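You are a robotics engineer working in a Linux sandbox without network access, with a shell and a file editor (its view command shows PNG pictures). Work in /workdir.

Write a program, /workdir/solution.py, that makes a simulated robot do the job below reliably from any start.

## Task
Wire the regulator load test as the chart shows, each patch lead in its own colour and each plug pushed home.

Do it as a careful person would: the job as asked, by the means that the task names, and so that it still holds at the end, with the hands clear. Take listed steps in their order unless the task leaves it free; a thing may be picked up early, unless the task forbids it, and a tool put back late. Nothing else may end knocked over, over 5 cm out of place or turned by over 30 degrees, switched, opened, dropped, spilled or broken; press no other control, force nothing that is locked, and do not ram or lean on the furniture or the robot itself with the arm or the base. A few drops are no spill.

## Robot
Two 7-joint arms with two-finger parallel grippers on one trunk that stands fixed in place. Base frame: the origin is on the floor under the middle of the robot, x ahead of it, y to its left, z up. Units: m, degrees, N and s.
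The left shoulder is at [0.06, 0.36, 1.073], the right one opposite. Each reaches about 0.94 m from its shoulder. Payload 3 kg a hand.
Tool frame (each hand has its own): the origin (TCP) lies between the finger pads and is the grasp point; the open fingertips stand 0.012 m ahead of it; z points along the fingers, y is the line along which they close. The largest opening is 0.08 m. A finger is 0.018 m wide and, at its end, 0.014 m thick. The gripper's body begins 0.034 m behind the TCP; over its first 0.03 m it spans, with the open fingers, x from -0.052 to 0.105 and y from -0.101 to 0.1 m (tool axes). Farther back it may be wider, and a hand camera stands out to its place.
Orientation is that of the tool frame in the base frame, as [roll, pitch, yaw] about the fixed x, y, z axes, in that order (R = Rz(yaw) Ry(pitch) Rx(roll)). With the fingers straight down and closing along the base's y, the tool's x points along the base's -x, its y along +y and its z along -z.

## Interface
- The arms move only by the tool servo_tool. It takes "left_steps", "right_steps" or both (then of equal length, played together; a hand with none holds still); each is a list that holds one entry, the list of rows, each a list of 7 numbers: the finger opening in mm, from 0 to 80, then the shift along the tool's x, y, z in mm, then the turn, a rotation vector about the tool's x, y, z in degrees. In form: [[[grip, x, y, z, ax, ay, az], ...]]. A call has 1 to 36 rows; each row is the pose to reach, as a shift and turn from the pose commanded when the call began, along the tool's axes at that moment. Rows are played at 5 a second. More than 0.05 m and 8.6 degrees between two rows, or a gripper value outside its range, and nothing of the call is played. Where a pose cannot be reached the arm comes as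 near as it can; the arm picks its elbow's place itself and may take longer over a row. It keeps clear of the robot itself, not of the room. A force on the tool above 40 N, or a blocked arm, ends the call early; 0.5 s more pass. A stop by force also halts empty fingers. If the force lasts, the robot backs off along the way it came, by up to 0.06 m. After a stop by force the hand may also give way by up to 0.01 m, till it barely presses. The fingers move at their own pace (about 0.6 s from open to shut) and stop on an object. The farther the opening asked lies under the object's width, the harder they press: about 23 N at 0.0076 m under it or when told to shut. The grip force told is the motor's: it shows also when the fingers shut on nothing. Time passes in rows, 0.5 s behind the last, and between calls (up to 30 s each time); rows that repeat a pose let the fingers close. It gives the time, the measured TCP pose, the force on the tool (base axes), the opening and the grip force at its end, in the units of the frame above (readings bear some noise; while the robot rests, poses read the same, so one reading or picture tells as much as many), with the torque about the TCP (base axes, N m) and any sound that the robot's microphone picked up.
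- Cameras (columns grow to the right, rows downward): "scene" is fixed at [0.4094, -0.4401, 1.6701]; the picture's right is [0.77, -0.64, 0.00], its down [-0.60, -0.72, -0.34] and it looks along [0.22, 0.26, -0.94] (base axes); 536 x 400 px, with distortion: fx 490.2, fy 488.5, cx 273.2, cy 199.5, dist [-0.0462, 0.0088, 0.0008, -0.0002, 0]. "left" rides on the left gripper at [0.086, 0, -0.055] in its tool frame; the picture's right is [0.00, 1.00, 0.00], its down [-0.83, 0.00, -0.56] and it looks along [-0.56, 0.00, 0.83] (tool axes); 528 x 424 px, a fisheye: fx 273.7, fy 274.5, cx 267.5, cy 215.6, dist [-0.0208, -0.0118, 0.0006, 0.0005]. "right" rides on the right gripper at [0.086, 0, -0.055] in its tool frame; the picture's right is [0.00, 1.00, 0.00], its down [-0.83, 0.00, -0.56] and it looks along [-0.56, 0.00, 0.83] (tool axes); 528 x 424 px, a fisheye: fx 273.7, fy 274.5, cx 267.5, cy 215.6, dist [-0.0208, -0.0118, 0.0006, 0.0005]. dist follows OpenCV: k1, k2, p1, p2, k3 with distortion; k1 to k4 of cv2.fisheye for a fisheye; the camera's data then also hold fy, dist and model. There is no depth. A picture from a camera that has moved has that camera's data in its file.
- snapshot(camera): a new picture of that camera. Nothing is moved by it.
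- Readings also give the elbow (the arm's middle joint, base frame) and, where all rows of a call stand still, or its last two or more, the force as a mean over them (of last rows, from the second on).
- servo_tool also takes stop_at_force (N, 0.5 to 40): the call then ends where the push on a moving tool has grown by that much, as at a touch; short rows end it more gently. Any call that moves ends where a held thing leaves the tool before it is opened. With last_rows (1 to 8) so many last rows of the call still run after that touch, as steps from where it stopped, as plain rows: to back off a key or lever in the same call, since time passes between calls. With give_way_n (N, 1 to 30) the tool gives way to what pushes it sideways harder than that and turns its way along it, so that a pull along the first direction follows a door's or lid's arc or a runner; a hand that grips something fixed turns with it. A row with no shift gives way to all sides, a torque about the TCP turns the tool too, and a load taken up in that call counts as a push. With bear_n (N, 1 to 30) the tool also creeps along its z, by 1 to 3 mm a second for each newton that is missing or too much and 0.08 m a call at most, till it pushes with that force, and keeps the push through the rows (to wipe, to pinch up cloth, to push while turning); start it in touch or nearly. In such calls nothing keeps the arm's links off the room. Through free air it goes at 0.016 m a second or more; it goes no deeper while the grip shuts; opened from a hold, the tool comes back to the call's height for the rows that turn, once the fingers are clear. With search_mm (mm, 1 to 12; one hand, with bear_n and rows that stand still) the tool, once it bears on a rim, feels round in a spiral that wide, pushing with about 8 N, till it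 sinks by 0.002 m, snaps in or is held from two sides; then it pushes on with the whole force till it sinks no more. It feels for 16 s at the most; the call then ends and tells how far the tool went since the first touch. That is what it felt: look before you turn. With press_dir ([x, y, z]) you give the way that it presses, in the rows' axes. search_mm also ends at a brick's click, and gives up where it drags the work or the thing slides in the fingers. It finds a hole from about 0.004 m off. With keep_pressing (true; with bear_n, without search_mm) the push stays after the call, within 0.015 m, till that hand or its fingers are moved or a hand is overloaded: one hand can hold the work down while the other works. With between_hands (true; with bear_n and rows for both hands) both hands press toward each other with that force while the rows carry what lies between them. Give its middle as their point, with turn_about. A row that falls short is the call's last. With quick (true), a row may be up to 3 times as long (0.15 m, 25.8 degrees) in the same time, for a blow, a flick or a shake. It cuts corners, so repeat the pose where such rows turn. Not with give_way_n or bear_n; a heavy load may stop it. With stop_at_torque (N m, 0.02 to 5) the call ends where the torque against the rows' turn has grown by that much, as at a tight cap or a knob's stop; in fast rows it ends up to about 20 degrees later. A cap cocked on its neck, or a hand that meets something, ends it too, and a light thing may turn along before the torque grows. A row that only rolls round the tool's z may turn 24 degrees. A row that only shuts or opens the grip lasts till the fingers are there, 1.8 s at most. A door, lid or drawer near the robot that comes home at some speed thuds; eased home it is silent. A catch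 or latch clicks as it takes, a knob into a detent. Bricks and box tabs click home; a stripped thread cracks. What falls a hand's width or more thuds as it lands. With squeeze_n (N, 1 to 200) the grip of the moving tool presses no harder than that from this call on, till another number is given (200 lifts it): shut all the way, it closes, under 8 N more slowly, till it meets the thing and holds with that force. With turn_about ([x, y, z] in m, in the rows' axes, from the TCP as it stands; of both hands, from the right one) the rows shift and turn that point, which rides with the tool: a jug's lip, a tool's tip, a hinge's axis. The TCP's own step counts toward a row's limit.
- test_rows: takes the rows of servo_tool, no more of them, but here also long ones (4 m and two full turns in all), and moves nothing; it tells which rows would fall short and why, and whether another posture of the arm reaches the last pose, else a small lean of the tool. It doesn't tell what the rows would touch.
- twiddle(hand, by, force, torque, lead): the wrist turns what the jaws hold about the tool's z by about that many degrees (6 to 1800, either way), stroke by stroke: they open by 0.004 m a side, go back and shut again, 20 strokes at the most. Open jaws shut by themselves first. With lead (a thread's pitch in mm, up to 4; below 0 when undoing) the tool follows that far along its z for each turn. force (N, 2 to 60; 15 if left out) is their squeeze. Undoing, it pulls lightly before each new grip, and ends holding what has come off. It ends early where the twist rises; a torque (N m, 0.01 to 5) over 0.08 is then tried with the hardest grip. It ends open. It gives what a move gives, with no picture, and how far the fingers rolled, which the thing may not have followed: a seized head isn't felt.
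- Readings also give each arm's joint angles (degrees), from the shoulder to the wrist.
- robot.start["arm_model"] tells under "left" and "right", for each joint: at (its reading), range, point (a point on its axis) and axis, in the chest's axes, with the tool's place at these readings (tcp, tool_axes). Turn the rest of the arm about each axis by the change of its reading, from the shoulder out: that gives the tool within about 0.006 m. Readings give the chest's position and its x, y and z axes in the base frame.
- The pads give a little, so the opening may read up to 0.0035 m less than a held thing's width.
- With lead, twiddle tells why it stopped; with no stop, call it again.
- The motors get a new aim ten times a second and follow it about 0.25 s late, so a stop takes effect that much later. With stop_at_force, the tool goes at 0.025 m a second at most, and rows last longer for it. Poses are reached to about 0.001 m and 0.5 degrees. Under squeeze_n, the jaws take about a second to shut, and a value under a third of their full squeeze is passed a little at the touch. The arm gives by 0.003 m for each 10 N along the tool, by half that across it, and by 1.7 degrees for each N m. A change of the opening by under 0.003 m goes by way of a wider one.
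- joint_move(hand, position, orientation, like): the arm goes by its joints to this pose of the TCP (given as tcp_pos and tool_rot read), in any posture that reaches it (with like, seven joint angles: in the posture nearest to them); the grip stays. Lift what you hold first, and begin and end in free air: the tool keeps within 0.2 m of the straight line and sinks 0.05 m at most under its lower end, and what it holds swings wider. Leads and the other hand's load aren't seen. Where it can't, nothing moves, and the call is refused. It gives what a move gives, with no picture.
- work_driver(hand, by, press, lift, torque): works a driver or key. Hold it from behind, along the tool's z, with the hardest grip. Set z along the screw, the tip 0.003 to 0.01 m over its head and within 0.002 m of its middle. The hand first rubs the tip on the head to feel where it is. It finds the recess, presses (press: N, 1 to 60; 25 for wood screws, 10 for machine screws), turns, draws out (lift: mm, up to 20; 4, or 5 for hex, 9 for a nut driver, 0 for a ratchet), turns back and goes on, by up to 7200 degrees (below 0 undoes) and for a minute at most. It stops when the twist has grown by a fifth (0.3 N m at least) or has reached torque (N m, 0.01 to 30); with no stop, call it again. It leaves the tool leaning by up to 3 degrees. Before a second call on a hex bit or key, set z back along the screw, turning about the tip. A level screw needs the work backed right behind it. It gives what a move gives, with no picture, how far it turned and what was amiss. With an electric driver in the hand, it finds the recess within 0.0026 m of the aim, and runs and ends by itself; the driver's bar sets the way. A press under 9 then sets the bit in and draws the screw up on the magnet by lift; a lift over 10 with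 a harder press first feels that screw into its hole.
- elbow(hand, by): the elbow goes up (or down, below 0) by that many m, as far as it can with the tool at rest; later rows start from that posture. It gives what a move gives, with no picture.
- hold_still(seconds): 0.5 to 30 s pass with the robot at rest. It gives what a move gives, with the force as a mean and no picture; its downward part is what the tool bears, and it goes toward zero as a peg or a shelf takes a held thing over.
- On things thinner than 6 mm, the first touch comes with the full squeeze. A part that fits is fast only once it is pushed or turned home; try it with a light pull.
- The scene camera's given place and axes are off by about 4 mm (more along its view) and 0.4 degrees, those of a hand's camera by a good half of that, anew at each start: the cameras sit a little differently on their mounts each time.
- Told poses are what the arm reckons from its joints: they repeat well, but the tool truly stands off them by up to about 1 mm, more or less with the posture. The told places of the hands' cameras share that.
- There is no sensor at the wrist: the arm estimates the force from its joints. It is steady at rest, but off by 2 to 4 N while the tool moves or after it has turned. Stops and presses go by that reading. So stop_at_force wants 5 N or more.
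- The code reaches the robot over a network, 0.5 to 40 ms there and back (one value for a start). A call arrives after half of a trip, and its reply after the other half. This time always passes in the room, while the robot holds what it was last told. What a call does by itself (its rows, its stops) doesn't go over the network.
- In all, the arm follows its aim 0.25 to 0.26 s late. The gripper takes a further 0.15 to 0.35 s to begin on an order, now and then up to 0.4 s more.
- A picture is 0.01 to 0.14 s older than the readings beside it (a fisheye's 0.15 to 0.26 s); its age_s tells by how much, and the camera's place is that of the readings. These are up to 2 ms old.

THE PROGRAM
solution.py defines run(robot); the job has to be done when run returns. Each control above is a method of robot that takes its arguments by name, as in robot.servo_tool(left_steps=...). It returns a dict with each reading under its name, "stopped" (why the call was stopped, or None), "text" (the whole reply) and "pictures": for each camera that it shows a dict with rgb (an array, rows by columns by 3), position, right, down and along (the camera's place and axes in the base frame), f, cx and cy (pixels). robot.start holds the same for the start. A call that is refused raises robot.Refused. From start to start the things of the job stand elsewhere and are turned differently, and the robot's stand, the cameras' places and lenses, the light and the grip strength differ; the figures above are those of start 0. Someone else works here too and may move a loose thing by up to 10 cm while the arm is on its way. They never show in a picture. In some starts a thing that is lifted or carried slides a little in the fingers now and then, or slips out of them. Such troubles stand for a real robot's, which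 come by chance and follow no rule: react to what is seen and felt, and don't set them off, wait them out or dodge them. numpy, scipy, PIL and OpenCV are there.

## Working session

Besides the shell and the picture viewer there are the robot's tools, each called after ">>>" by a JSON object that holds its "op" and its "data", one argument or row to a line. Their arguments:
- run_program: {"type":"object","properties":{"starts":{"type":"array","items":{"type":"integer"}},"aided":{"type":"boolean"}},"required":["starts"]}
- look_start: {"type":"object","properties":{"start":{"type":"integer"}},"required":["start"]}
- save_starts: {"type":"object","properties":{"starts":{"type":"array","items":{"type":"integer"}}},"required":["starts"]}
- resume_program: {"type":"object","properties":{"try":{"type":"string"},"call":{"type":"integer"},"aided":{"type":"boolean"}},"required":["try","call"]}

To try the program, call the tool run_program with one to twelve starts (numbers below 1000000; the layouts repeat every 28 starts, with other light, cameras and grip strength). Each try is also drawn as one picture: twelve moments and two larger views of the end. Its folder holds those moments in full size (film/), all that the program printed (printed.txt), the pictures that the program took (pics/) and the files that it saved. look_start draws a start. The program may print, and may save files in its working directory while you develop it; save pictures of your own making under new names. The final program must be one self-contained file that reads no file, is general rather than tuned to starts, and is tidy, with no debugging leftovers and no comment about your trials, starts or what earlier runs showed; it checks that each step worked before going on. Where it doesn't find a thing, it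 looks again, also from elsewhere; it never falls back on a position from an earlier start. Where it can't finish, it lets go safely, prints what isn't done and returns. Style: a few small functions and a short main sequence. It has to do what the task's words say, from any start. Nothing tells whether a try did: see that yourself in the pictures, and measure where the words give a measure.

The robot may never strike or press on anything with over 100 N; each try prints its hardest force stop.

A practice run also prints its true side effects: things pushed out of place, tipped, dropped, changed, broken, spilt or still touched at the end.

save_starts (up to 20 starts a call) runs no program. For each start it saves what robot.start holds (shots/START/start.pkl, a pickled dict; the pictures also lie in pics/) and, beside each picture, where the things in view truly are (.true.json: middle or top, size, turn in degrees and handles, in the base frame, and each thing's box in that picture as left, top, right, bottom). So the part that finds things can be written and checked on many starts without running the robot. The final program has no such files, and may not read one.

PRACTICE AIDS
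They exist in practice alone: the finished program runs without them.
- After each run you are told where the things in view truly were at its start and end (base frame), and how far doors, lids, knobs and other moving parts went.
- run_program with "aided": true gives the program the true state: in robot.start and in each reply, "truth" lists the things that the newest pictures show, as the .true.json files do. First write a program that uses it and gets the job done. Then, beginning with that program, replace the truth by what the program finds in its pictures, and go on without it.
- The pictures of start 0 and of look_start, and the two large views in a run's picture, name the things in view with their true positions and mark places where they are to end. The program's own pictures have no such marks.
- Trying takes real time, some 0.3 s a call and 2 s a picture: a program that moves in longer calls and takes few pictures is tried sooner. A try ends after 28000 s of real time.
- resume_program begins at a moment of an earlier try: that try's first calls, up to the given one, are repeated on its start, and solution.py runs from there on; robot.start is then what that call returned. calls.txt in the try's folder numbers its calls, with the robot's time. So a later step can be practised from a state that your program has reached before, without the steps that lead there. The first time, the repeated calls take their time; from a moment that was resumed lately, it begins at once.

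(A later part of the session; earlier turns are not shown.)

```bash
cd /workdir && sed -n 860,1300p main.py; cat e8.py; cat mk.sh; cat devtail.py
```

```text
    yaw, pitch = yaw_pitch(plug.axis)
    if abs(pitch) < 4 and middle(plug)[2] < TABLE + RADIUS + 0.0015:
        sight = middle(plug) - views[1].pos
        plug = lying(np.r_[views[1].pos + sight * (TABLE + RADIUS - views[1].pos[2]) / sight[2], yaw, 0])
    return plug


def close_on(hand, plug, grasp):
    """Lowers the fingers round a plug and shuts them, once more and lower if they miss it."""
    if hand.move(grasp.pos + 0.016 * UP, grasp.rot, grip=grasp.gap, step=4, stop_at_force=12):
        return False
    for pos in (grasp.pos, grasp.pos - 0.004 * UP):
        touch = pos[2] - finger_drop(grasp.rot) < TABLE + 0.001
        stopped = hand.move(pos - 0.004 * touch * UP, grasp.rot, step=3, stop_at_force=8)
        if stopped and hand.pos[2] > pos[2] + 0.001:
            hand.move(pos, grasp.rot, step=1, stop_at_force=14)
        if hand.pos[2] > grasp.pos[2] + 0.004:
            break
        hand.set_grip(0)
        if hand.holds():
            error = hand.pos[2] - finger_drop(hand.rot) - TABLE
            hand.held = in_tool(plug, hand.pos - error * UP * bool(touch and stopped and error < 0.001), hand.rot)
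            return True
        hand.set_grip(grasp.gap)
        if touch:
            break
    return False


def pick(hand, bench, colour, plug, grasp):
    """Takes a plug; tells whether it is now held ready for plugging in."""
    for _ in range(2):
        print("  grasp cost %.2f" % grasp.cost, grasp.pos.round(4), "gap", round(grasp.gap), "lean", round(lean(in_tool(plug, grasp.pos, grasp.rot))), "tilt", round(np.degrees(np.arcsin(grasp.rot[2, 0]))))  # DEV
        bench.tried.append(planned := grasp)
        hand.rise(grasp.pos[2] + 0.085)
        plug = look_closely(hand, bench, colour, plug, planned)
        grasp = plug and best_grasp(hand, bench, colour, plug, planned)
        if grasp is None:
            return False
        if alike(grasp, planned):
            break
    else:
        hand.rise(grasp.pos[2] + 0.07)
        go(hand, bench, grasp.pos + 0.07 * UP, grasp.rot)
    print("  grasp cost %.2f" % grasp.cost, grasp.pos.round(4), "gap", round(grasp.gap), "lean", round(lean(in_tool(plug, grasp.pos, grasp.rot))), "tilt", round(np.degrees(np.arcsin(grasp.rot[2, 0]))))  # DEV
    if not close_on(hand, plug, grasp):
        return False
    bench.tried.pop()
    square = plug.axis[2] == 0 and abs(lean(hand.held) - LEAN) < 2 and abs(plug.axis @ hand.rot[:, 1]) < 0.1
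    return square or lean_over(hand, bench, colour, plug)


def clear_places(bench, colour, plug):
    """Places on the table where the hand can lean over a plug, best first."""
    anchors = [bench.socket(name) for name in bench.filled(colour)]
    obstacles, own = cv2.dilate(bench.obstacles(), disc(0.01)), bench.clutter[colour]
    own[own < TABLE + 0.01] = 0
    clutter = cv2.dilate(bench.clutter_round(colour, plug), disc(0.012))
    spots = bench.world(lattice(np.arange(FRONT_EDGE + 0.05, -0.1, 0.012), np.arange(-0.25, 0.3, 0.012),
                                TABLE + RADIUS).reshape(-1, 3))
    bearing, places = np.degrees(np.arctan2(*(spots - SHOULDER).T[1::-1])), []
    for yaw in bench.yaw + np.array([0, -15, 15, -30, 30, -45, 45]):
        axis, rot = direction(yaw, 0), attitude(yaw, 90 - LEAN)
        pos = grasp_place(Plug(spots + MIDDLE * axis, axis), rot)
        points = pos[:, None] + hand_points(14) @ rot.T
        bed = spots[:, None] + np.arange(-0.04, 0.03, 0.002)[:, None] * axis - RADIUS * UP
        cost = (np.log1p(crowding(bench, clutter, points) + crowding(bench, clutter, bed)) / 50
                + np.linalg.norm(spots - middle(plug), axis=1) / 2 + np.abs(yaw - bearing) / 1000)
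        fits = in_reach(pos, rot) & np.all(points[..., 2] > bench.lookup(obstacles, points), 1)
        for anchor in anchors:
            lead = (spots - 0.025 * axis - anchor)[:, :2]
            fits &= np.linalg.norm(lead, axis=1) < 0.19
            cost += 0.1 * (1 - unit(lead) @ axis[:2])
        places += [(c, Plug(spot + MIDDLE * axis, axis)) for c, spot in zip(cost[fits], spots[fits])]
    return [place for _, place in sorted(places, key=lambda item: item[0])]


def laying_pose(held, place):
    """The pose that lays the held plug on a place, as flat as the hand can."""
    yaw, angle = yaw_pitch(place.axis)[0], lean(held)
    if angle < -20:
        rot = attitude(min(yaw + 180, 170), np.clip(-90 - angle, -25, 90 - LEAN))
    else:
        rot = attitude(yaw, np.clip(90 - angle, -25, 90 - LEAN))
    plug = Plug(rot @ held.tip, rot @ held.axis)
    pos = middle(place) - middle(plug)
    pos[2] = TABLE + 0.0005 + max(-lowest(plug), finger_drop(rot))
    return pos, rot


def set_on_table(hand, bench, colour, origin):
    """Brings the held plug down on a clear place near its origin."""
    hand.rise(bench.headroom(hand.pos, min(hand.pos[2] + 0.04, 0.87)))
    poses = [laying_pose(hand.held, place) for place in clear_places(bench, colour, origin)[:200:8] + [origin]]
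    pos, rot = next(((pos, rot) for pos, rot in poses if hand.reaches(pos - 0.005 * UP, rot)), poses[-1])
    print("  lay", pos.round(3), Rotation.from_matrix(rot).as_euler("xyz", degrees=True).round())  # DEV
    over = np.r_[pos[:2], max(hand.pos[2], pos[2] + 0.03)]
    go(hand, bench, over, hand.rot if hand.reaches(over, hand.rot) else rot)
    go(hand, bench, pos + 0.025 * UP, rot)
    hand.feel(pos, rot)


def lean_over(hand, bench, colour, origin):
    """Holds the plug lightly on the table while the hand leans over its lead; tells whether it could.

    A plug that is held the wrong way round is only laid there.
    """
    set_on_table(hand, bench, colour, origin)
    held = hand.held
    if lean(held) < 0 or not hand.holds():
        hand.let_go()
        return False
    yaw = yaw_pitch(hand.rot @ held.axis)[0]
    rot = attitude(yaw, 90 - LEAN)
    spot = (hand.pos + hand.rot @ middle(held))[:2]
    pos = grasp_place(lying(np.r_[spot, TABLE + RADIUS, yaw, 0]), rot)
    hand.squeeze(3)
    hand.move(pos, rot, step=1)
    hand.move(pos - 0.004 * UP, rot, step=2, stop_at_force=8)
    hand.squeeze(200)
    needed = np.interp(lean(held), (LEAN, 70, 90, 120), (0.0086, 0.0117, 0.012, 0.015))
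    raised = max(needed - held.tip @ np.cross(held.axis, [0, 1, 0]), 0) + max(hand.pos[2] - pos[2] - 0.001, 0)
    plug = lying(np.r_[spot, TABLE + RADIUS + raised, yaw, -np.degrees(np.arctan(raised / 0.014))])
    hand.held = in_tool(plug, hand.pos, hand.rot)
    return hand.holds()


# ---------------------------------------------------------------- plugging in

def over_socket(bench, name, held, height, before=0.0):
    """The pose that holds the plug upright, its tip this far over and before a socket."""
    rot = attitude(bench.yaw, -min(lean(held), LEAN + 1))
    return bench.socket(name) + bench.rot @ [-before, 0, height] - rot @ held.tip, rot


def well_held(hand, colour):
    """Checks the plug's place in the fingers by a picture; tells whether it can be plugged in so."""
    score, held = fit_held(hand.look(masked=False), colour, hand)
    if score > 0.33:
        hand.held = held
    return score > 0.33 and abs(lean(held) - LEAN) < 20 and held.tip @ held.axis > 0.026


def peck(hand, bench, name, before):
    """Lowers the pin gently, this far before the socket; tells how deep it got."""
    if hand.depth() > -0.002:
        hand.move(hand.pos + (hand.depth() + 0.004) * UP, step=5)
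    for height in (0.005, 0.003):
        hand.move(*over_socket(bench, name, hand.held, height, before), step=5)
    hand.tare = hand.force
    hand.move(hand.pos - 0.011 * UP, step=2, stop_at_force=7)
    return hand.depth()


def find_hole(hand, bench, name):
    """Pecks along the line on which a plug can swing in the fingers, and feels round where it dips."""
    depths = {}
    for before in np.array([0, -1, 1, -2, 2, -3, -4, 3, -5, -6]) * 0.0022:
        depths[before] = peck(hand, bench, name, before)
        deepest = max(depths, key=depths.get)
        on_panel = [depth for depth in depths.values() if depth > depths[deepest] - 0.0025]
        if depths[deepest] > min(0.0025, min(on_panel) + 0.0009):
            break
    else:
        deepest = -0.002
    print("  pecks", [round(float(d) * 1000, 1) for d in depths.values()])  # DEV
    if deepest != before:
        peck(hand, bench, name, deepest)
    if hand.depth() < 0.005:
        hand.press(6, 4)
        print("  searched", round(hand.depth() * 1000, 1))  # DEV
    return 0.0022 < hand.depth() < 0.0135 or "snap" in hand.heard


def straighten(hand, bench, name):
    """Stands a plug upright whose tip is in the socket, letting it swing in a light grip."""
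    held, axis = hand.held, -UP @ hand.rot
    upright = Plug(held.tip + (held.tip - PINCH) @ held.axis * (axis - held.axis), axis)
    shift = (bench.socket(name) - hand.pos - hand.rot @ upright.tip) @ bench.rot[:, 0]
    if abs(shift) > 0.003:
        print("  straighten", round(shift * 1000, 1))  # DEV
        hand.held = upright
        hand.squeeze(5)
        hand.move(hand.pos + shift * bench.rot[:, 0] - max(0.006 - hand.depth(), 0) * UP, step=0.5)
        hand.squeeze(200)


def push(hand):
    """Pushes the plug to its socket's bottom, yielding sideways lest it jam; tells whether it is home."""
    for _ in range(16):
        *side, down = hand.force - hand.tare
        if hand.depth() > PIN + 0.005 or down > (16 if "snap" in hand.heard else 21) and np.hypot(*side) < 2.5:
            break
        hand.nudge(np.r_[np.clip(side, -8, 8) * 0.13, -np.clip((25 - down) / 5, 0, 2.5)])
    print("  pushed", _, round(hand.depth() * 1000, 1), (hand.force - hand.tare).round(1), hand.heard.split())  # DEV
    home = "snap" in hand.heard and hand.depth() > PIN - 0.0017
    hand.nudge(-1000 * hand.shortfall)
    return home


def full_hold():
    return hold(LEAN - 8, 0.005, 0.002)


def face(hand, bench, name):
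    """Brings the hand close before the plug in a socket."""
    pos, rot = over_socket(bench, name, full_hold(), -PIN)
    hand.let_go()
    go(hand, bench, *station(hand, bench, -0.13, SOCKETS[name], 0.88, -15))
    hand.travel(pos - 0.05 * rot[:, 2], rot)


def regrip(hand, bench, name, sunk):
    """Takes a full hold of a plug that stands this deep in its socket; tells whether it is there."""
    hand.let_go()
    for _ in range(2):
        hand.feel(*over_socket(bench, name, full_hold(), -sunk))
    hand.tare, hand.held = hand.force, full_hold()
    hand.set_grip(0)
    if not hand.holds():
        hand.set_grip(20)
    return hand.holds()


def leave(hand):
    """Lets go of a plug in its socket and backs off along the fingers, where no lead can hook them."""
    hand.let_go()
    hand.feel(hand.pos - 0.05 * hand.rot[:, 2])


def gauge(hand, bench, colour, name):
    """Sees from close by how far a plug stands out of its socket, and notes whether that is too far."""
    out = seating([hand.look()], colour, bench.socket(name))
    bench.proud[name] = out > PROUD
    return out


def brush(hand, bench, name, outward):
    """Shoves a lead off the socket with the pin: outward from its middle, or else from front to back."""
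    pos, rot = over_socket(bench, name, hand.held, 0.0005)
    stroke = [(0, 0), (0, 9), (0, -9), (0, 0), (16, 0), (-25, 0)] if outward else [(-28, 0), (18, 0)]
    for point in [(*stroke[0], 17)] + [(*point, 0) for point in stroke] + [(*stroke[-1], 17), (0, 0, 17)]:
        hand.feel(pos + bench.rot @ point / 1000, rot)


def insert(hand, bench, name):
    """Puts the held plug into the socket under it; tells whether it was heard to snap in."""
    hand.heard = ""
    if find_hole(hand, bench, name):
        straighten(hand, bench, name)
        if not push(hand) and regrip(hand, bench, name, min(hand.depth(), 0.012)):
            push(hand)
    return "snap" in hand.heard


def draw(hand):
    hand.move(hand.pos + (hand.depth() + 0.018) * UP, step=3)


def seat(hand, bench, colour, name):
    """Inserts the held plug till it is seen to be home; if it won't go in, it stays in the hand."""
    for retries in range(5):
        if not (hand.holds() and well_held(hand, colour)):
            return
        if retries:
            brush(hand, bench, name, outward=retries % 2)
        if insert(hand, bench, name):
            leave(hand)
            out = gauge(hand, bench, colour, name)
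            if not (bench.proud[name] and retries < 4 and regrip(hand, bench, name, PIN - out)):
                bench.plugged.add(name)
                return
        draw(hand)


def carry(hand, bench, colour, strip):
    """Lifts the held plug. A free lead is drawn clear of the others and let down on that strip of the table."""
    hand.rise(0.82)
    x, y, _ = np.clip(bench.local(hand.pos), [-0.2, -0.25, 0], [-0.12, 0.25, 0])
    free = len(bench.vacant(colour)) == 2
    for stop in [(-0.24, y, 1.12), (-0.24, strip, 1.12), (-0.19, strip, 0.92)] if free else [(x, y, 0.85)]:
        if hand.holds():
            go(hand, bench, *station(hand, bench, *stop, 10))


def plug_in(hand, bench, colour, name):
    """Carries the held plug to its socket, from the side where a free lead is to trail, and seats it."""
    strip, bench.last_seen[colour] = bench.clear_strip(colour, name), bench.socket(name)
    side = 0.05 * np.sign(strip - SOCKETS[name]) * (len(bench.vacant(colour)) - 1)
    carry(hand, bench, colour, strip)
    if hand.holds():
        go(hand, bench, *station(hand, bench, -0.13, SOCKETS[name] + side, 0.857, -15))
        hand.travel(*over_socket(bench, name, hand.held, 0.018))
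        seat(hand, bench, colour, name)


def recheck(hand, bench, colour, name):
    """Looks closely at a socket; strikes off a plug that has come out, and reseats one that stands proud."""
    face(hand, bench, name)
    out = gauge(hand, bench, colour, name)
    if not out <= PROUD:
        bench.plugged.remove(name)
        if regrip(hand, bench, name, PIN - np.nan_to_num(out)):
            draw(hand)
            seat(hand, bench, colour, name)


# ---------------------------------------------------------------- the job

def socket_for(bench, colour, plug, plugs):
    """The left plug of a lead goes to its left socket, so that the lead isn't twisted."""
    vacant = bench.vacant(colour)
    left = np.cross(sum(p.axis for p in plugs), UP)
    return vacant[0] if all(middle(plug) @ left >= middle(p) @ left for p in plugs) else vacant[-1]


def choose(hand, bench, colour):
    """The loose plug of a lead that is easiest to take, its grasp and its socket; None if there is none."""
    for plugs in seek(hand, bench, colour):
        options = [(plug, grasp, socket_for(bench, colour, plug, plugs))
                   for plug in plugs if (grasp := best_grasp(hand, bench, colour, plug))]
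        print(colour, "ranked", [(bench.local(middle(p)).round(3).tolist(), yaw_pitch(p.axis).round().tolist()) for p in plugs])  # DEV
        if options:
            return min(options, key=lambda option: option[1].cost + 2 * abs(SOCKETS[option[2]]))
    return None


def advance(hand, bench, colour):
    """Takes one loose plug of a lead and plugs it in, or lays it better."""
    if choice := choose(hand, bench, colour):
        plug, grasp, name = choice
        bench.last_seen[colour] = middle(plug)
        if pick(hand, bench, colour, plug, grasp):
            plug_in(hand, bench, colour, name)
    else:
        start_over(hand, bench, colour)


def start_over(hand, bench, colour):
    """Moves a lead's one seated plug to its other socket, which lays the loose end elsewhere."""
    for name, other in zip(bench.filled(colour), bench.vacant(colour)):
        face(hand, bench, name)
        bench.plugged.remove(name)
        if regrip(hand, bench, name, PIN):
            draw(hand)
            plug_in(hand, bench, colour, other)


def tidy_up(hand, bench, colour):
    """Leaves the hand clear of the leads and empty."""
    get_clear(hand, bench)
    if hand.held and 0.001 < hand.gap < 0.017:
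        set_on_table(hand, bench, colour, lying(np.r_[hand.pos[:2], TABLE + RADIUS, bench.yaw, 0]))
    hand.let_go()
    get_clear(hand, bench)


def attempt(step, hand, bench, colour, *details):
    """Does a step as far as it goes, then tidies up."""
    with suppress(Blocked):
        step(hand, bench, colour, *details)
    with suppress(Blocked):
        tidy_up(hand, bench, colour)


def wire(hand, bench):
    """Works through the leads; one that keeps failing waits till the others have had their turn."""
    tries = Counter()
    while todo := [colour for colour in CHART if bench.vacant(colour) and tries[colour] < 12]:
        colour = min(todo, key=lambda lead: tries[lead] // 7)
        tries[colour] += 1
        before = len(bench.plugged)  # DEV
        attempt(start_over if tries[colour] == 6 else advance, hand, bench, colour)
        print("==", colour, sorted(bench.plugged), len(bench.plugged) > before)  # DEV


def inspect(hand, bench):
    """Looks along the sockets, and closely at each plug that doesn't seem to be home."""
    views = [look_from(hand, bench, -0.15, y, 0.86, -25) for y in np.linspace(-0.2, 0.2, 5)]
    for colour, name in [(colour, name) for colour in CHART for name in CHART[colour] if name in bench.plugged]:
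        if bench.proud[name] or not seating(views, colour, bench.socket(name)) <= PROUD + 0.0004:
            attempt(recheck, hand, bench, colour, name)


def run(robot):
    Hand(robot, "left").move(np.array([0.38, 0.5, 1.1]), attitude(0, 0))
    hand = Hand(robot, "right")
    bench = survey(robot, hand)
    if bench is None:
        print("Not done: the test rig wasn't found.")
        return
    for _ in range(3):
        wire(hand, bench)
        with suppress(Blocked):
            inspect(hand, bench)
            if not bench.undone():
                break
    with suppress(Blocked):
        go(hand, bench, *station(hand, bench, -0.2, 0, 0.95, -15))
    for colour, name in bench.undone():
        print(f"Not done: the {colour} lead isn't home in {name}.")
def experiment(robot, hand, bench, info):
    name = info["name"]; colour = next(c for c in CHART if name in CHART[c]); bench.plugged = bench.plugged - set(CHART[colour]) | {name}
    def state():
        hand.look()
        T = sorted([t for t in _P.truth if t["name"].startswith(colour)], key=lambda t: np.linalg.norm(t["centre"] - bench.socket(name)))
        rel = (np.array(T[1]["centre"]) - bench.socket(name))
        print("SUM", T[0]["centre"][2], "free", (rel * 1000).round(), 90 - T[1]["tilt"], T[1]["yaw"] + 90)
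        return lying(np.r_[T[1]["centre"], T[1]["yaw"] + 90, 90 - T[1]["tilt"]])
    get_clear(hand, bench); y = SOCKETS[name]
    for s in (-0.06, 0.06): look_from(hand, bench, -0.13, y + s, 0.94)
    go(hand, bench, *station(hand, bench, -0.13, y + 0.06, 0.95, 0, 90))
    for x, s in ((0, 0.13), (0, 0.06), (0, -0.01), (0.03, -0.01), (0.03, 0.06), (0.03, 0.13)): look_from(hand, bench, x, y + s, 0.95, 15, 90)
    go(hand, bench, *station(hand, bench, -0.13, y + 0.06, 0.95, 0, 90))
    go(hand, bench, *station(hand, bench, -0.13, y, 0.92, 0, 0))
    for k in range(2):
        plug = state()
        rake(hand, bench, plug)
        get_clear(hand, bench); go(hand, bench, *station(hand, bench, -0.13, y, 0.88, 0, 0)); hand.set_grip(80)
    state()
def rake(hand, bench, plug):
    rot = attitude(bench.yaw, -35); edge = rot @ [0.009, 0, 0.012]
    y = bench.local(plug.tip - 0.015 * plug.axis)[1]
    def at(x, z): return bench.world([x, y, TABLE + z]) - edge, rot
    hand.set_grip(0)
    go(hand, bench, *at(-0.11, 0.07))
    hand.feel(*at(-0.037, 0.028)); hand.look()
    hand.feel(*at(-0.036, 0.007)); hand.look()
    hand.feel(*at(-0.046, 0.007))
    hand.feel(*at(-0.09, 0.007))
cat main.py devtail.py > solution.py


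# ---- development logging
import builtins, pickle, time as _time, traceback
_LOG = []
_OUT = open("log.txt", "w")
def print(*a):
    builtins.print(*a, file=_OUT, flush=True)
    if str(a[0]).startswith(("Not done", "SUM")): builtins.print(*a)
class _Proxy:
    def __init__(s, robot):
        s.r = robot; s.start = robot.start; s.Refused = robot.Refused; s.n = 0; s.last = robot.start; s.truth = []
    def __getattr__(s, name):
        def call(**kw):
            if s.last["time_s"] > 2400 and name != "snapshot": raise TimeoutError
            try: r = getattr(s.r, name)(**kw); s.n += 1
            except s.Refused as e:
                print("  REFUSED", name, str(e)[:200]); raise
            if "right_tcp_pos" in r:
                s.last = r
                o = {k: v for k, v in kw.items() if "steps" not in k and k not in ("press_dir", "hand", "position", "orientation", "like")}
                print("    #%d t%.0f" % (s.n, r["time_s"]), name[:5], r["right_tcp_pos"], r["right_tool_rot"], "F", r["right_contact_force"], "gap", r["right_finger_gap"], "q", [round(x) for x in r["right_joint angles"]], o or "", r.get("heard", ""), (r["stopped"] or "")[:90 if "limit" not in (r["stopped"] or "") else 400], [l for l in r["text"].split("\n") if "short" in l] or "")
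            elif name == "snapshot":
                p = r["pictures"][kw["camera"]]
                s.truth = [t for t in r.get("truth", []) if "plug" in t["name"]]
                _LOG.append(dict(n=s.n, pic={k: v for k, v in p.items() if k != "rgb"}, truth=r.get("truth"), pos=s.last["right_tcp_pos"], rot=s.last["right_tool_rot"], gap=s.last["right_finger_gap"]))
                print("    #%d snap %d" % (s.n, len(_LOG) - 1))
            elif "short" in r["text"]:
                print("    #%d" % s.n, r["text"][:170])
            return r
        return call
def _near(colour, c):
    T = [t for t in _P.truth if t["name"].startswith(colour)]
    return min(T, key=lambda t: np.linalg.norm(np.array(t["centre"]) - c)) if T else None
def _report(tag, colour, plug):
    c = plug.tip - 0.027 * plug.axis; t = _near(colour, c)
    if t: print("  TRUE", tag, colour, "err", ((c - t["centre"]) * 1000).round(1), "pitch %.1f true %d" % (yaw_pitch(plug.axis)[1], 90 - t["tilt"]), "yaw %.1f true %.0f" % (yaw_pitch(plug.axis)[0], t["yaw"] + 90))
_fit_held, _look_closely, _run, _survey = fit_held, look_closely, run, survey
def fit_held(view, colour, hand):
    out = _fit_held(view, colour, hand)
    _LOG[-1].update(held=tuple(hand.held), colour=colour)
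    for tag, h in (("prior", hand.held), ("held", out[1])):
        _report(tag, colour, Plug(hand.pos + hand.rot @ h.tip, hand.rot @ h.axis))
    return out
class Blocked(Exception):
    def __init__(s): print("  BLOCKED", [f.name for f in traceback.extract_stack()[-5:-1]])
def look_closely(hand, bench, colour, plug, grasp):
    out = _look_closely(hand, bench, colour, plug, grasp)
    _LOG[-1].update(close=tuple(plug), colour=colour)
    _report("far", colour, plug)
    if out: _report("close", colour, out)
    return out
_META = {}
def survey(robot, hand):
    out = _survey(robot, hand)
    _META.update(mount=hand.mount, bench=(*out.origin[:2], out.yaw))
    return out
def run(robot):
    global _P
    _P = _Proxy(robot); t0 = _time.process_time()
    try: _run(_P)
    except Exception: print("SUM crash", traceback.format_exc())
    _P.snapshot(camera="right")
    print("SUM z", sorted(t["centre"][2] for t in _P.truth if t["centre"][2] != 0.799), len(_P.truth))
    _P.snapshot(camera="scene")
    print("SUM cpu %.0f calls %d pics %d" % (_time.process_time() - t0, _P.n, len(_LOG)), " ".join(l.split()[1][:3] + ("+" if "True" in l else "-") for l in open("log.txt") if l.startswith("==")))
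    pickle.dump((_META, _LOG), open("log.pkl", "wb"))
```

```bash
cd /workdir && cat rl.py; cat t20.py; cat mm.py; cat mkx.py; ls runs | tail -30; grep -n "force" runs/031_*/log.txt | cut -c1-260 | head
```

```text
"""Loads a run's log and pictures."""
import glob, pickle, json, cv2, numpy as np, os
import main as M
from mont import mont
def pic(f):
    p=json.load(open(f.replace('.png','.json'))); p={k:(np.array(v) if isinstance(v,list) else v) for k,v in p.items()}; p['rgb']=cv2.imread(f)[...,::-1].copy(); return p
class Run:
    def __init__(s,prefix):
        s.d=os.popen('sh rd.sh %s'%prefix).read().strip()
        s.meta,s.log=pickle.load(open(s.d+'/log.pkl','rb'))
        s.files=sorted([f for f in glob.glob(s.d+'/pics/*.png') if not os.path.basename(f).startswith('000')],key=lambda f:int(os.path.basename(f).split('_')[0]))
        s.files=s.files[-len(s.log):]
    def pic(s,k):
        p=dict(s.log[k]['pic']); p['rgb']=cv2.imread(s.files[k])[...,::-1].copy(); return p
    def pose(s,k): return np.array(s.log[k]['pos']),M.turn('xyz',s.log[k]['rot'])
    def view(s,k):
        v=M.View(s.pic(k),s.meta['mount'][:6]); p,R=s.pose(k)
        for part in M.parts_in_view(s.log[k]['gap']*1000): v.hide(p+part@R.T)
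        return v
    def img(s,k): return cv2.imread(s.files[k])
    def bench(s): return M.Bench(*s.meta['bench'][:3])
if __name__=='__main__':
    import sys
    r=Run(sys.argv[1]); ks=[]
    for a in sys.argv[2].split(','):
        if '-' in a[1:]: x,y=a.split('-'); ks+=list(range(int(x),min(int(y)+1,len(r.log))))
        else: ks.append(int(a))
    cols=int(sys.argv[3]) if len(sys.argv)>3 else 3; sc=float(sys.argv[4]) if len(sys.argv)>4 else 0.85
    mont([r.img(k) if 'scene' in r.files[k] else r.img(k)[::-1,::-1].copy() for k in ks],'v/a.png',cols,sc,ks); print(r.d,len(r.log),len(r.files))
import numpy as np, main as M
from main import *
from rl import Run
M.print=lambda *a:None
for a,sets in (('22.24',[(12,13,14,15),(26,27,28,29),(40,41,42,43),(54,55,56,57)]),('21.16',[(12,13,14),(30,31,32,33),(44,45,46)])):
    r=Run(a); b=r.bench()
    for ks in sets:
        V=[r.view(k) for k in ks]
        t=min([t for t in r.log[ks[0]]['truth'] if t['name']=='black patch plug'],key=lambda t:t['centre'][2])
        best=max((fit_plug(V,'black',lying(np.r_[t['centre'],y,90-t['tilt']])) for y in range(-90,91,30)),key=lambda f:f[0]); s,p=best
        P=Plug(p.tip[None],p.axis[None])
        b.plugged={'SUPPLY -'} if a=='22.24' else {'IN -'}
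        g=grasps(b,'black',p)
        print(a,ks,b.local(np.array(t['centre'])).round(3),90-t['tilt'],'fit %.2f'%s,((p.tip-0.027*p.axis-t['centre'])*1000).round(),yaw_pitch(p.axis).round(),[(round(float(likeness(v,'black',P)[0]),2),round(float(sharpness(v,'black',P)[0]),2)) for v in V],'grasps',len(g),g and round(g[0].cost,1))
        for sub in ((1,2),tuple(range(1,len(V)))):
            out=find_plugs([V[i] for i in sub],"black",b,len(sub)>2); print('    ',sub,[((middle(q)-t['centre'])*1000).round().tolist() for q in out])
"""mm.py RUN:k,RUN:k,... cols scale"""
import sys
from rl import *
R={}; ims=[]; lab=[]
for a in sys.argv[1].split(','):
    if ':' in a: run,k=a.split(':')
    else: k=a
    r=R.setdefault(run,Run(run)); im=r.img(int(k)); ims.append(im if 'scene' in r.files[int(k)] else im[::-1,::-1].copy()); lab.append(run+':'+k)
mont(ims,'v/a.png',int(sys.argv[2]) if len(sys.argv)>2 else 3,float(sys.argv[3]) if len(sys.argv)>3 else 0.8,lab)
"""mkx.py expfile RUN:snap,RUN:snap... : builds an experiment(robot, hand, bench, info) for resume_program; prints the call numbers."""
import sys,numpy as np, main as M
from rl import Run
cases=[]
for a in sys.argv[2].split(','):
    run,k=a.split(':'); r=Run(run); k=int(k); l=r.log[k]; b=r.bench(); pl=set()
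    for line in open(r.d+'/log.txt'):
        if ' snap %d\n'%k in line: break
        if line.startswith('=='): pl=set(eval(line[line.index('['):line.index(']')+1]))
    cases.append(dict(tag=a,pos=list(l['pos']),mount=r.meta['mount'].tolist(),bench=[float(x) for x in r.meta['bench'][:3]],plugged=sorted(pl),colour=l.get('colour'),held=[x.tolist() for x in l.get('held',[])]))
    print(r.d[5:],'call',l['n'])
s=open('main.py').read()+open('devtail.py').read()+open(sys.argv[1]).read()+f'''
def _run(robot):
    hand = Hand(robot, "right")
    info = min({cases}, key=lambda c: np.linalg.norm(hand.pos - c["pos"]))
    hand.mount = np.array(info["mount"]); bench = Bench(*info["bench"]); hand.arm.wall = bench.origin[1] + WALL
    _META.update(mount=hand.mount, bench=info["bench"])
    bench.plugged = set(info["plugged"]); hand.grip = 0 if hand.holds() else round(hand.gap * 1000)
    info["name"] = min(SOCKETS, key=lambda n: np.linalg.norm(bench.socket(n) - hand.pos))
    if info["held"]: info["held"] = Plug(*map(np.array, info["held"]))
    print("SUM", info["tag"])
    experiment(robot, hand, bench, info)
'''
open('solution.py','w').write(s)
022_start20
022_start21
022_start22
022_start23
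022_start24
022_start25
022_start26
022_start27
023_start23
024_start25
025_start23
026_start108
026_start126
026_start128
026_start135
026_start137
026_start141
026_start143
026_start145
026_start148
026_start151
026_start152
026_start153
027_start108
028_start128
029_start151
030_start108
031_start108
032_start128
033_start151
38:    #36 t320 servo [0.6287, -0.1951, 0.7928] [180.0, 35.1, 179.9] F [1.4, 0.6, 1.4] gap 0.0 q [44, 40, -26, 133, 0, -22, 29] {'stop_at_force': 10}   
41:    #39 t323 servo [0.6286, -0.1954, 0.7724] [-179.9, 35.1, -179.6] F [-4.8, -0.6, 3.9] gap 0.0 q [43, 43, -24, 132, 0, -24, 29] {'stop_at_force': 10}   
44:    #42 t326 servo [0.6206, -0.1948, 0.771] [179.6, 34.8, 179.6] F [-0.9, -0.9, -1.9] gap 0.0 q [43, 43, -24, 133, 0, -24, 29] {'stop_at_force': 10}   
45:    #43 t328 servo [0.585, -0.1951, 0.7738] [-179.8, 33.9, 179.9] F [-0.6, 0.4, 3.2] gap 0.0 q [47, 40, -25, 139, 3, -26, 29] {'stop_at_force': 10}  stopped in row 10 (right hand): the force on the tool changed by as much as was asked; the 
46:    #44 t332 servo [0.5837, -0.1957, 0.8381] [-179.7, 34.6, 180.0] F [0.0, 0.6, 0.0] gap 0.0 q [53, 29, -31, 144, 5, -20, 24] {'stop_at_force': 10}   
56:    #53 t346 servo [0.6285, -0.2141, 0.7927] [-179.9, 35.1, 179.9] F [-1.2, 0.1, -1.4] gap 0.0 q [41, 39, -25, 134, -2, -23, 28] {'stop_at_force': 10}   
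59:    #56 t349 servo [0.6286, -0.2138, 0.7753] [180.0, 35.2, -179.6] F [-0.4, -1.5, 0.0] gap 0.0138 q [40, 42, -24, 133, -3, -25, 29] {'stop_at_force': 10}  stopped in row 5 (right hand): the force on the tool passed its limit at 40 N (the readings are from a
62:    #59 t352 servo [0.6198, -0.2144, 0.7718] [180.0, 35.2, 179.9] F [-0.2, -0.2, -0.3] gap 0.0 q [41, 42, -24, 134, -1, -26, 29] {'stop_at_force': 10}   
63:    #60 t354 servo [0.5755, -0.2147, 0.7744] [-179.9, 34.0, -180.0] F [3.7, 1.1, 4.5] gap 0.0 q [45, 39, -25, 142, 1, -29, 28] {'stop_at_force': 10}   
64:    #61 t358 servo [0.5746, -0.215, 0.8407] [180.0, 34.6, 180.0] F [1.5, -1.2, 1.1] gap 0.0 q [50, 27, -31, 147, 3, -22, 23] {'stop_at_force': 10}   
```

```bash
cd /workdir && python3 mm.py 31.108:0,1,2,3,4,5,6,7,8 3 1
```

```text
(no output)
```

View /workdir/v/a.png

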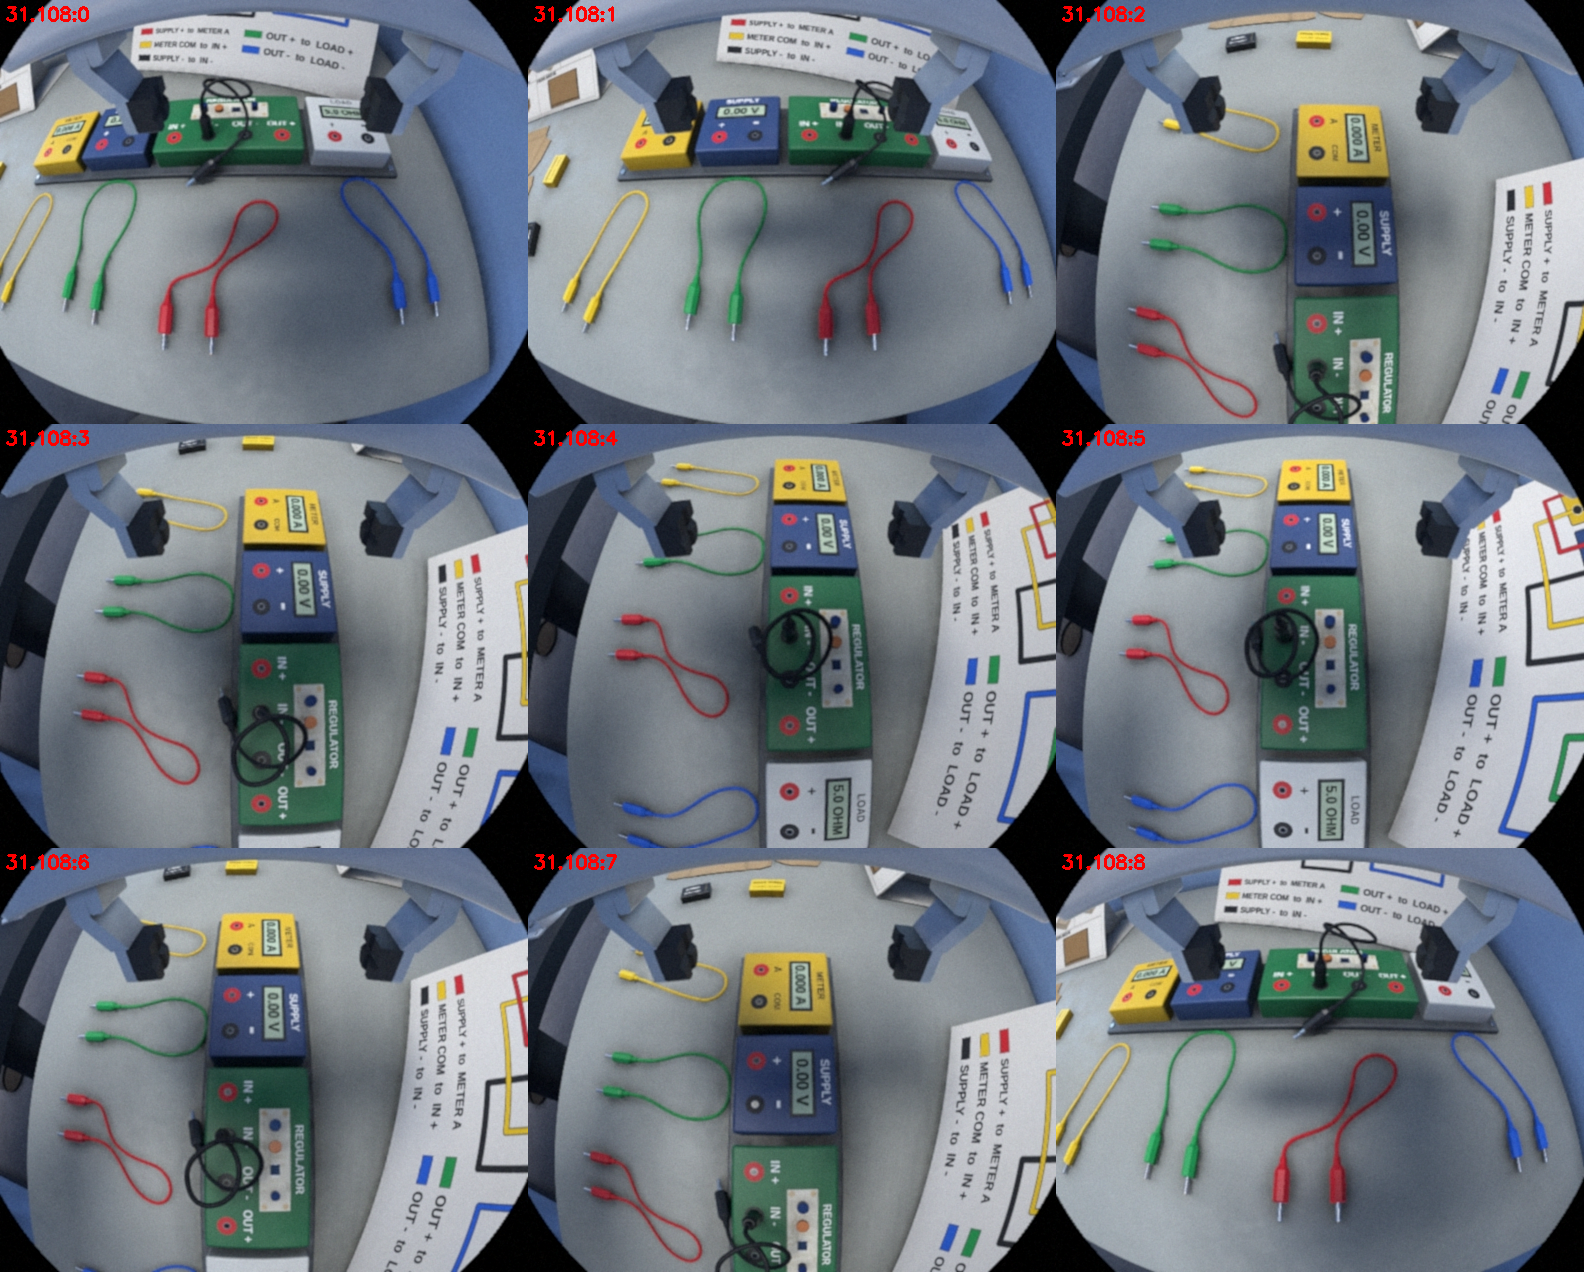

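```bash
cd /workdir && sed -n 34,70p runs/031_*/log.txt | cut -c1-520; cat runs/031*/printed.txt | tail
```

```text
SUM 0.799 free [-34.   6. -21.] 35 -58.0
    #33 t313 servo [0.5348, -0.2098, 0.9206] [-179.9, -0.1, -179.8] F [-1.4, 2.1, 0.0] gap 0.0 q [15, 5, 2, 137, 0, 38, 18]    
    #34 t314 joint [0.5449, -0.2019, 0.8778] [178.4, 14.2, 177.3] F [-2.7, 3.7, 1.1] gap 0.0 q [38, 11, -19, 145, -2, 12, 24]    
    #35 t316 joint [0.5547, -0.1951, 0.835] [180.0, 35.1, 179.9] F [-3.6, 1.1, 0.0] gap 0.0 q [58, 29, -33, 149, 6, -24, 26]    
    #36 t320 servo [0.6287, -0.1951, 0.7928] [180.0, 35.1, 179.9] F [1.4, 0.6, 1.4] gap 0.0 q [44, 40, -26, 133, 0, -22, 29] {'stop_at_force': 10}   
    #37 t321 hold_ [0.6286, -0.1952, 0.7931] [180.0, 35.1, 179.9] F [1.4, 0.6, 1.1] gap 0.0 q [44, 40, -26, 133, 0, -22, 29] {'seconds': 0.6}   
    #38 snap 9
    #39 t323 servo [0.6286, -0.1954, 0.7724] [-179.9, 35.1, -179.6] F [-4.8, -0.6, 3.9] gap 0.0 q [43, 43, -24, 132, 0, -24, 29] {'stop_at_force': 10}   
    #40 t324 hold_ [0.6287, -0.1954, 0.7724] [-179.9, 35.1, -179.6] F [-4.1, -0.7, 3.5] gap 0.0 q [43, 43, -24, 132, 0, -24, 29] {'seconds': 0.6}   
    #41 snap 10
    #42 t326 servo [0.6206, -0.1948, 0.771] [179.6, 34.8, 179.6] F [-0.9, -0.9, -1.9] gap 0.0 q [43, 43, -24, 133, 0, -24, 29] {'stop_at_force': 10}   
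    #43 t328 servo [0.585, -0.1951, 0.7738] [-179.8, 33.9, 179.9] F [-0.6, 0.4, 3.2] gap 0.0 q [47, 40, -25, 139, 3, -26, 29] {'stop_at_force': 10}  stopped in row 10 (right hand): the force on the tool changed by as much as was asked; the 
    #44 t332 servo [0.5837, -0.1957, 0.8381] [-179.7, 34.6, 180.0] F [0.0, 0.6, 0.0] gap 0.0 q [53, 29, -31, 144, 5, -20, 24] {'stop_at_force': 10}   
    #45 t333 joint [0.5598, -0.2027, 0.8591] [178.3, 14.6, 177.6] F [0.1, 1.4, 0.0] gap 0.0 q [34, 15, -16, 142, 1, 9, 21]    
    #46 t335 joint [0.5352, -0.2107, 0.8802] [-180.0, 0.0, -179.9] F [1.6, -0.1, 0.9] gap 0.0 q [13, 10, 4, 138, -2, 32, 18]    
    #47 t336 servo [0.5354, -0.2107, 0.8797] [-180.0, 0.0, -180.0] F [1.4, -1.0, 1.1] gap 0.0794 q [13, 10, 4, 138, -2, 32, 18]    
    #48 t337 hold_ [0.5354, -0.2107, 0.8797] [-180.0, 0.0, -180.0] F [1.5, -1.2, 1.1] gap 0.0794 q [13, 10, 4, 138, -2, 32, 18] {'seconds': 0.6}   
    #49 snap 11
SUM 0.799 free [-56. -11. -23.] 30 -39.0
    #50 t339 servo [0.5354, -0.2107, 0.8797] [-180.0, 0.0, -180.0] F [1.4, -1.1, 1.1] gap 0.0 q [13, 10, 4, 138, -2, 32, 18]    
    #51 t340 joint [0.5462, -0.2127, 0.857] [178.3, 14.8, 177.6] F [0.3, -1.6, 2.1] gap 0.0 q [34, 14, -16, 145, 0, 7, 21]    
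    #52 t342 joint [0.5556, -0.2146, 0.8349] [-180.0, 35.1, 179.9] F [1.0, 1.7, 1.0] gap 0.0 q [54, 28, -33, 150, 3, -25, 26]    
    #53 t346 servo [0.6285, -0.2141, 0.7927] [-179.9, 35.1, 179.9] F [-1.2, 0.1, -1.4] gap 0.0 q [41, 39, -25, 134, -2, -23, 28] {'stop_at_force': 10}   
    #54 t348 hold_ [0.6285, -0.214, 0.7928] [-179.9, 35.1, 179.9] F [-1.2, -0.1, -1.0] gap 0.0 q [41, 39, -25, 134, -2, -23, 28] {'seconds': 0.6}   
    #55 snap 12
    #56 t349 servo [0.6286, -0.2138, 0.7753] [180.0, 35.2, -179.6] F [-0.4, -1.5, 0.0] gap 0.0138 q [40, 42, -24, 133, -3, -25, 29] {'stop_at_force': 10}  stopped in row 5 (right hand): the force on the tool passed its limit at 40 N (the readings are from after the stop); the commanded pose is now the measured one 
    #57 t350 hold_ [0.6285, -0.214, 0.7753] [180.0, 35.2, -179.6] F [-0.8, -1.5, -0.3] gap 0.0 q [40, 42, -24, 133, -3, -25, 29] {'seconds': 0.6}   
    #58 snap 13
    #59 t352 servo [0.6198, -0.2144, 0.7718] [180.0, 35.2, 179.9] F [-0.2, -0.2, -0.3] gap 0.0 q [41, 42, -24, 134, -1, -26, 29] {'stop_at_force': 10}   
    #60 t354 servo [0.5755, -0.2147, 0.7744] [-179.9, 34.0, -180.0] F [3.7, 1.1, 4.5] gap 0.0 q [45, 39, -25, 142, 1, -29, 28] {'stop_at_force': 10}   
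    #61 t358 servo [0.5746, -0.215, 0.8407] [180.0, 34.6, 180.0] F [1.5, -1.2, 1.1] gap 0.0 q [50, 27, -31, 147, 3, -22, 23] {'stop_at_force': 10}   
    #62 t359 joint [0.5551, -0.2125, 0.8598] [178.5, 14.9, 177.7] F [-1.1, 0.6, 1.4] gap 0.0 q [32, 14, -15, 144, -2, 8, 22]    
    #63 t360 joint [0.5352, -0.2102, 0.8797] [-179.9, 0.1, 179.9] F [0.2, -0.5, 0.5] gap 0.0 q [12, 10, 5, 138, -2, 32, 19]    
    #64 t362 servo [0.5352, -0.2102, 0.8799] [180.0, 0.0, 179.9] F [0.6, -0.4, 0.8] gap 0.0797 q [12, 10, 5, 138, -2, 32, 19]    
    #65 t363 hold_ [0.5353, -0.2102, 0.8799] [180.0, 0.0, 179.9] F [0.7, -0.4, 0.9] gap 0.0797 q [12, 10, 5, 138, -2, 32, 19] {'seconds': 0.6}   
    #66 snap 14
SUM 0.799 free [-61. -29. -23.] 31 -25.0
SUM 26.108:26
SUM 0.799 free [-34.   6. -21.] 35 -58.0
SUM 0.799 free [-56. -11. -23.] 30 -39.0
SUM 0.799 free [-61. -29. -23.] 31 -25.0
SUM z [0.756, 0.756, 0.756, 0.756, 0.756, 0.756, 0.756, 0.756, 0.765] 10
SUM cpu 3 calls 68 pics 17 
```

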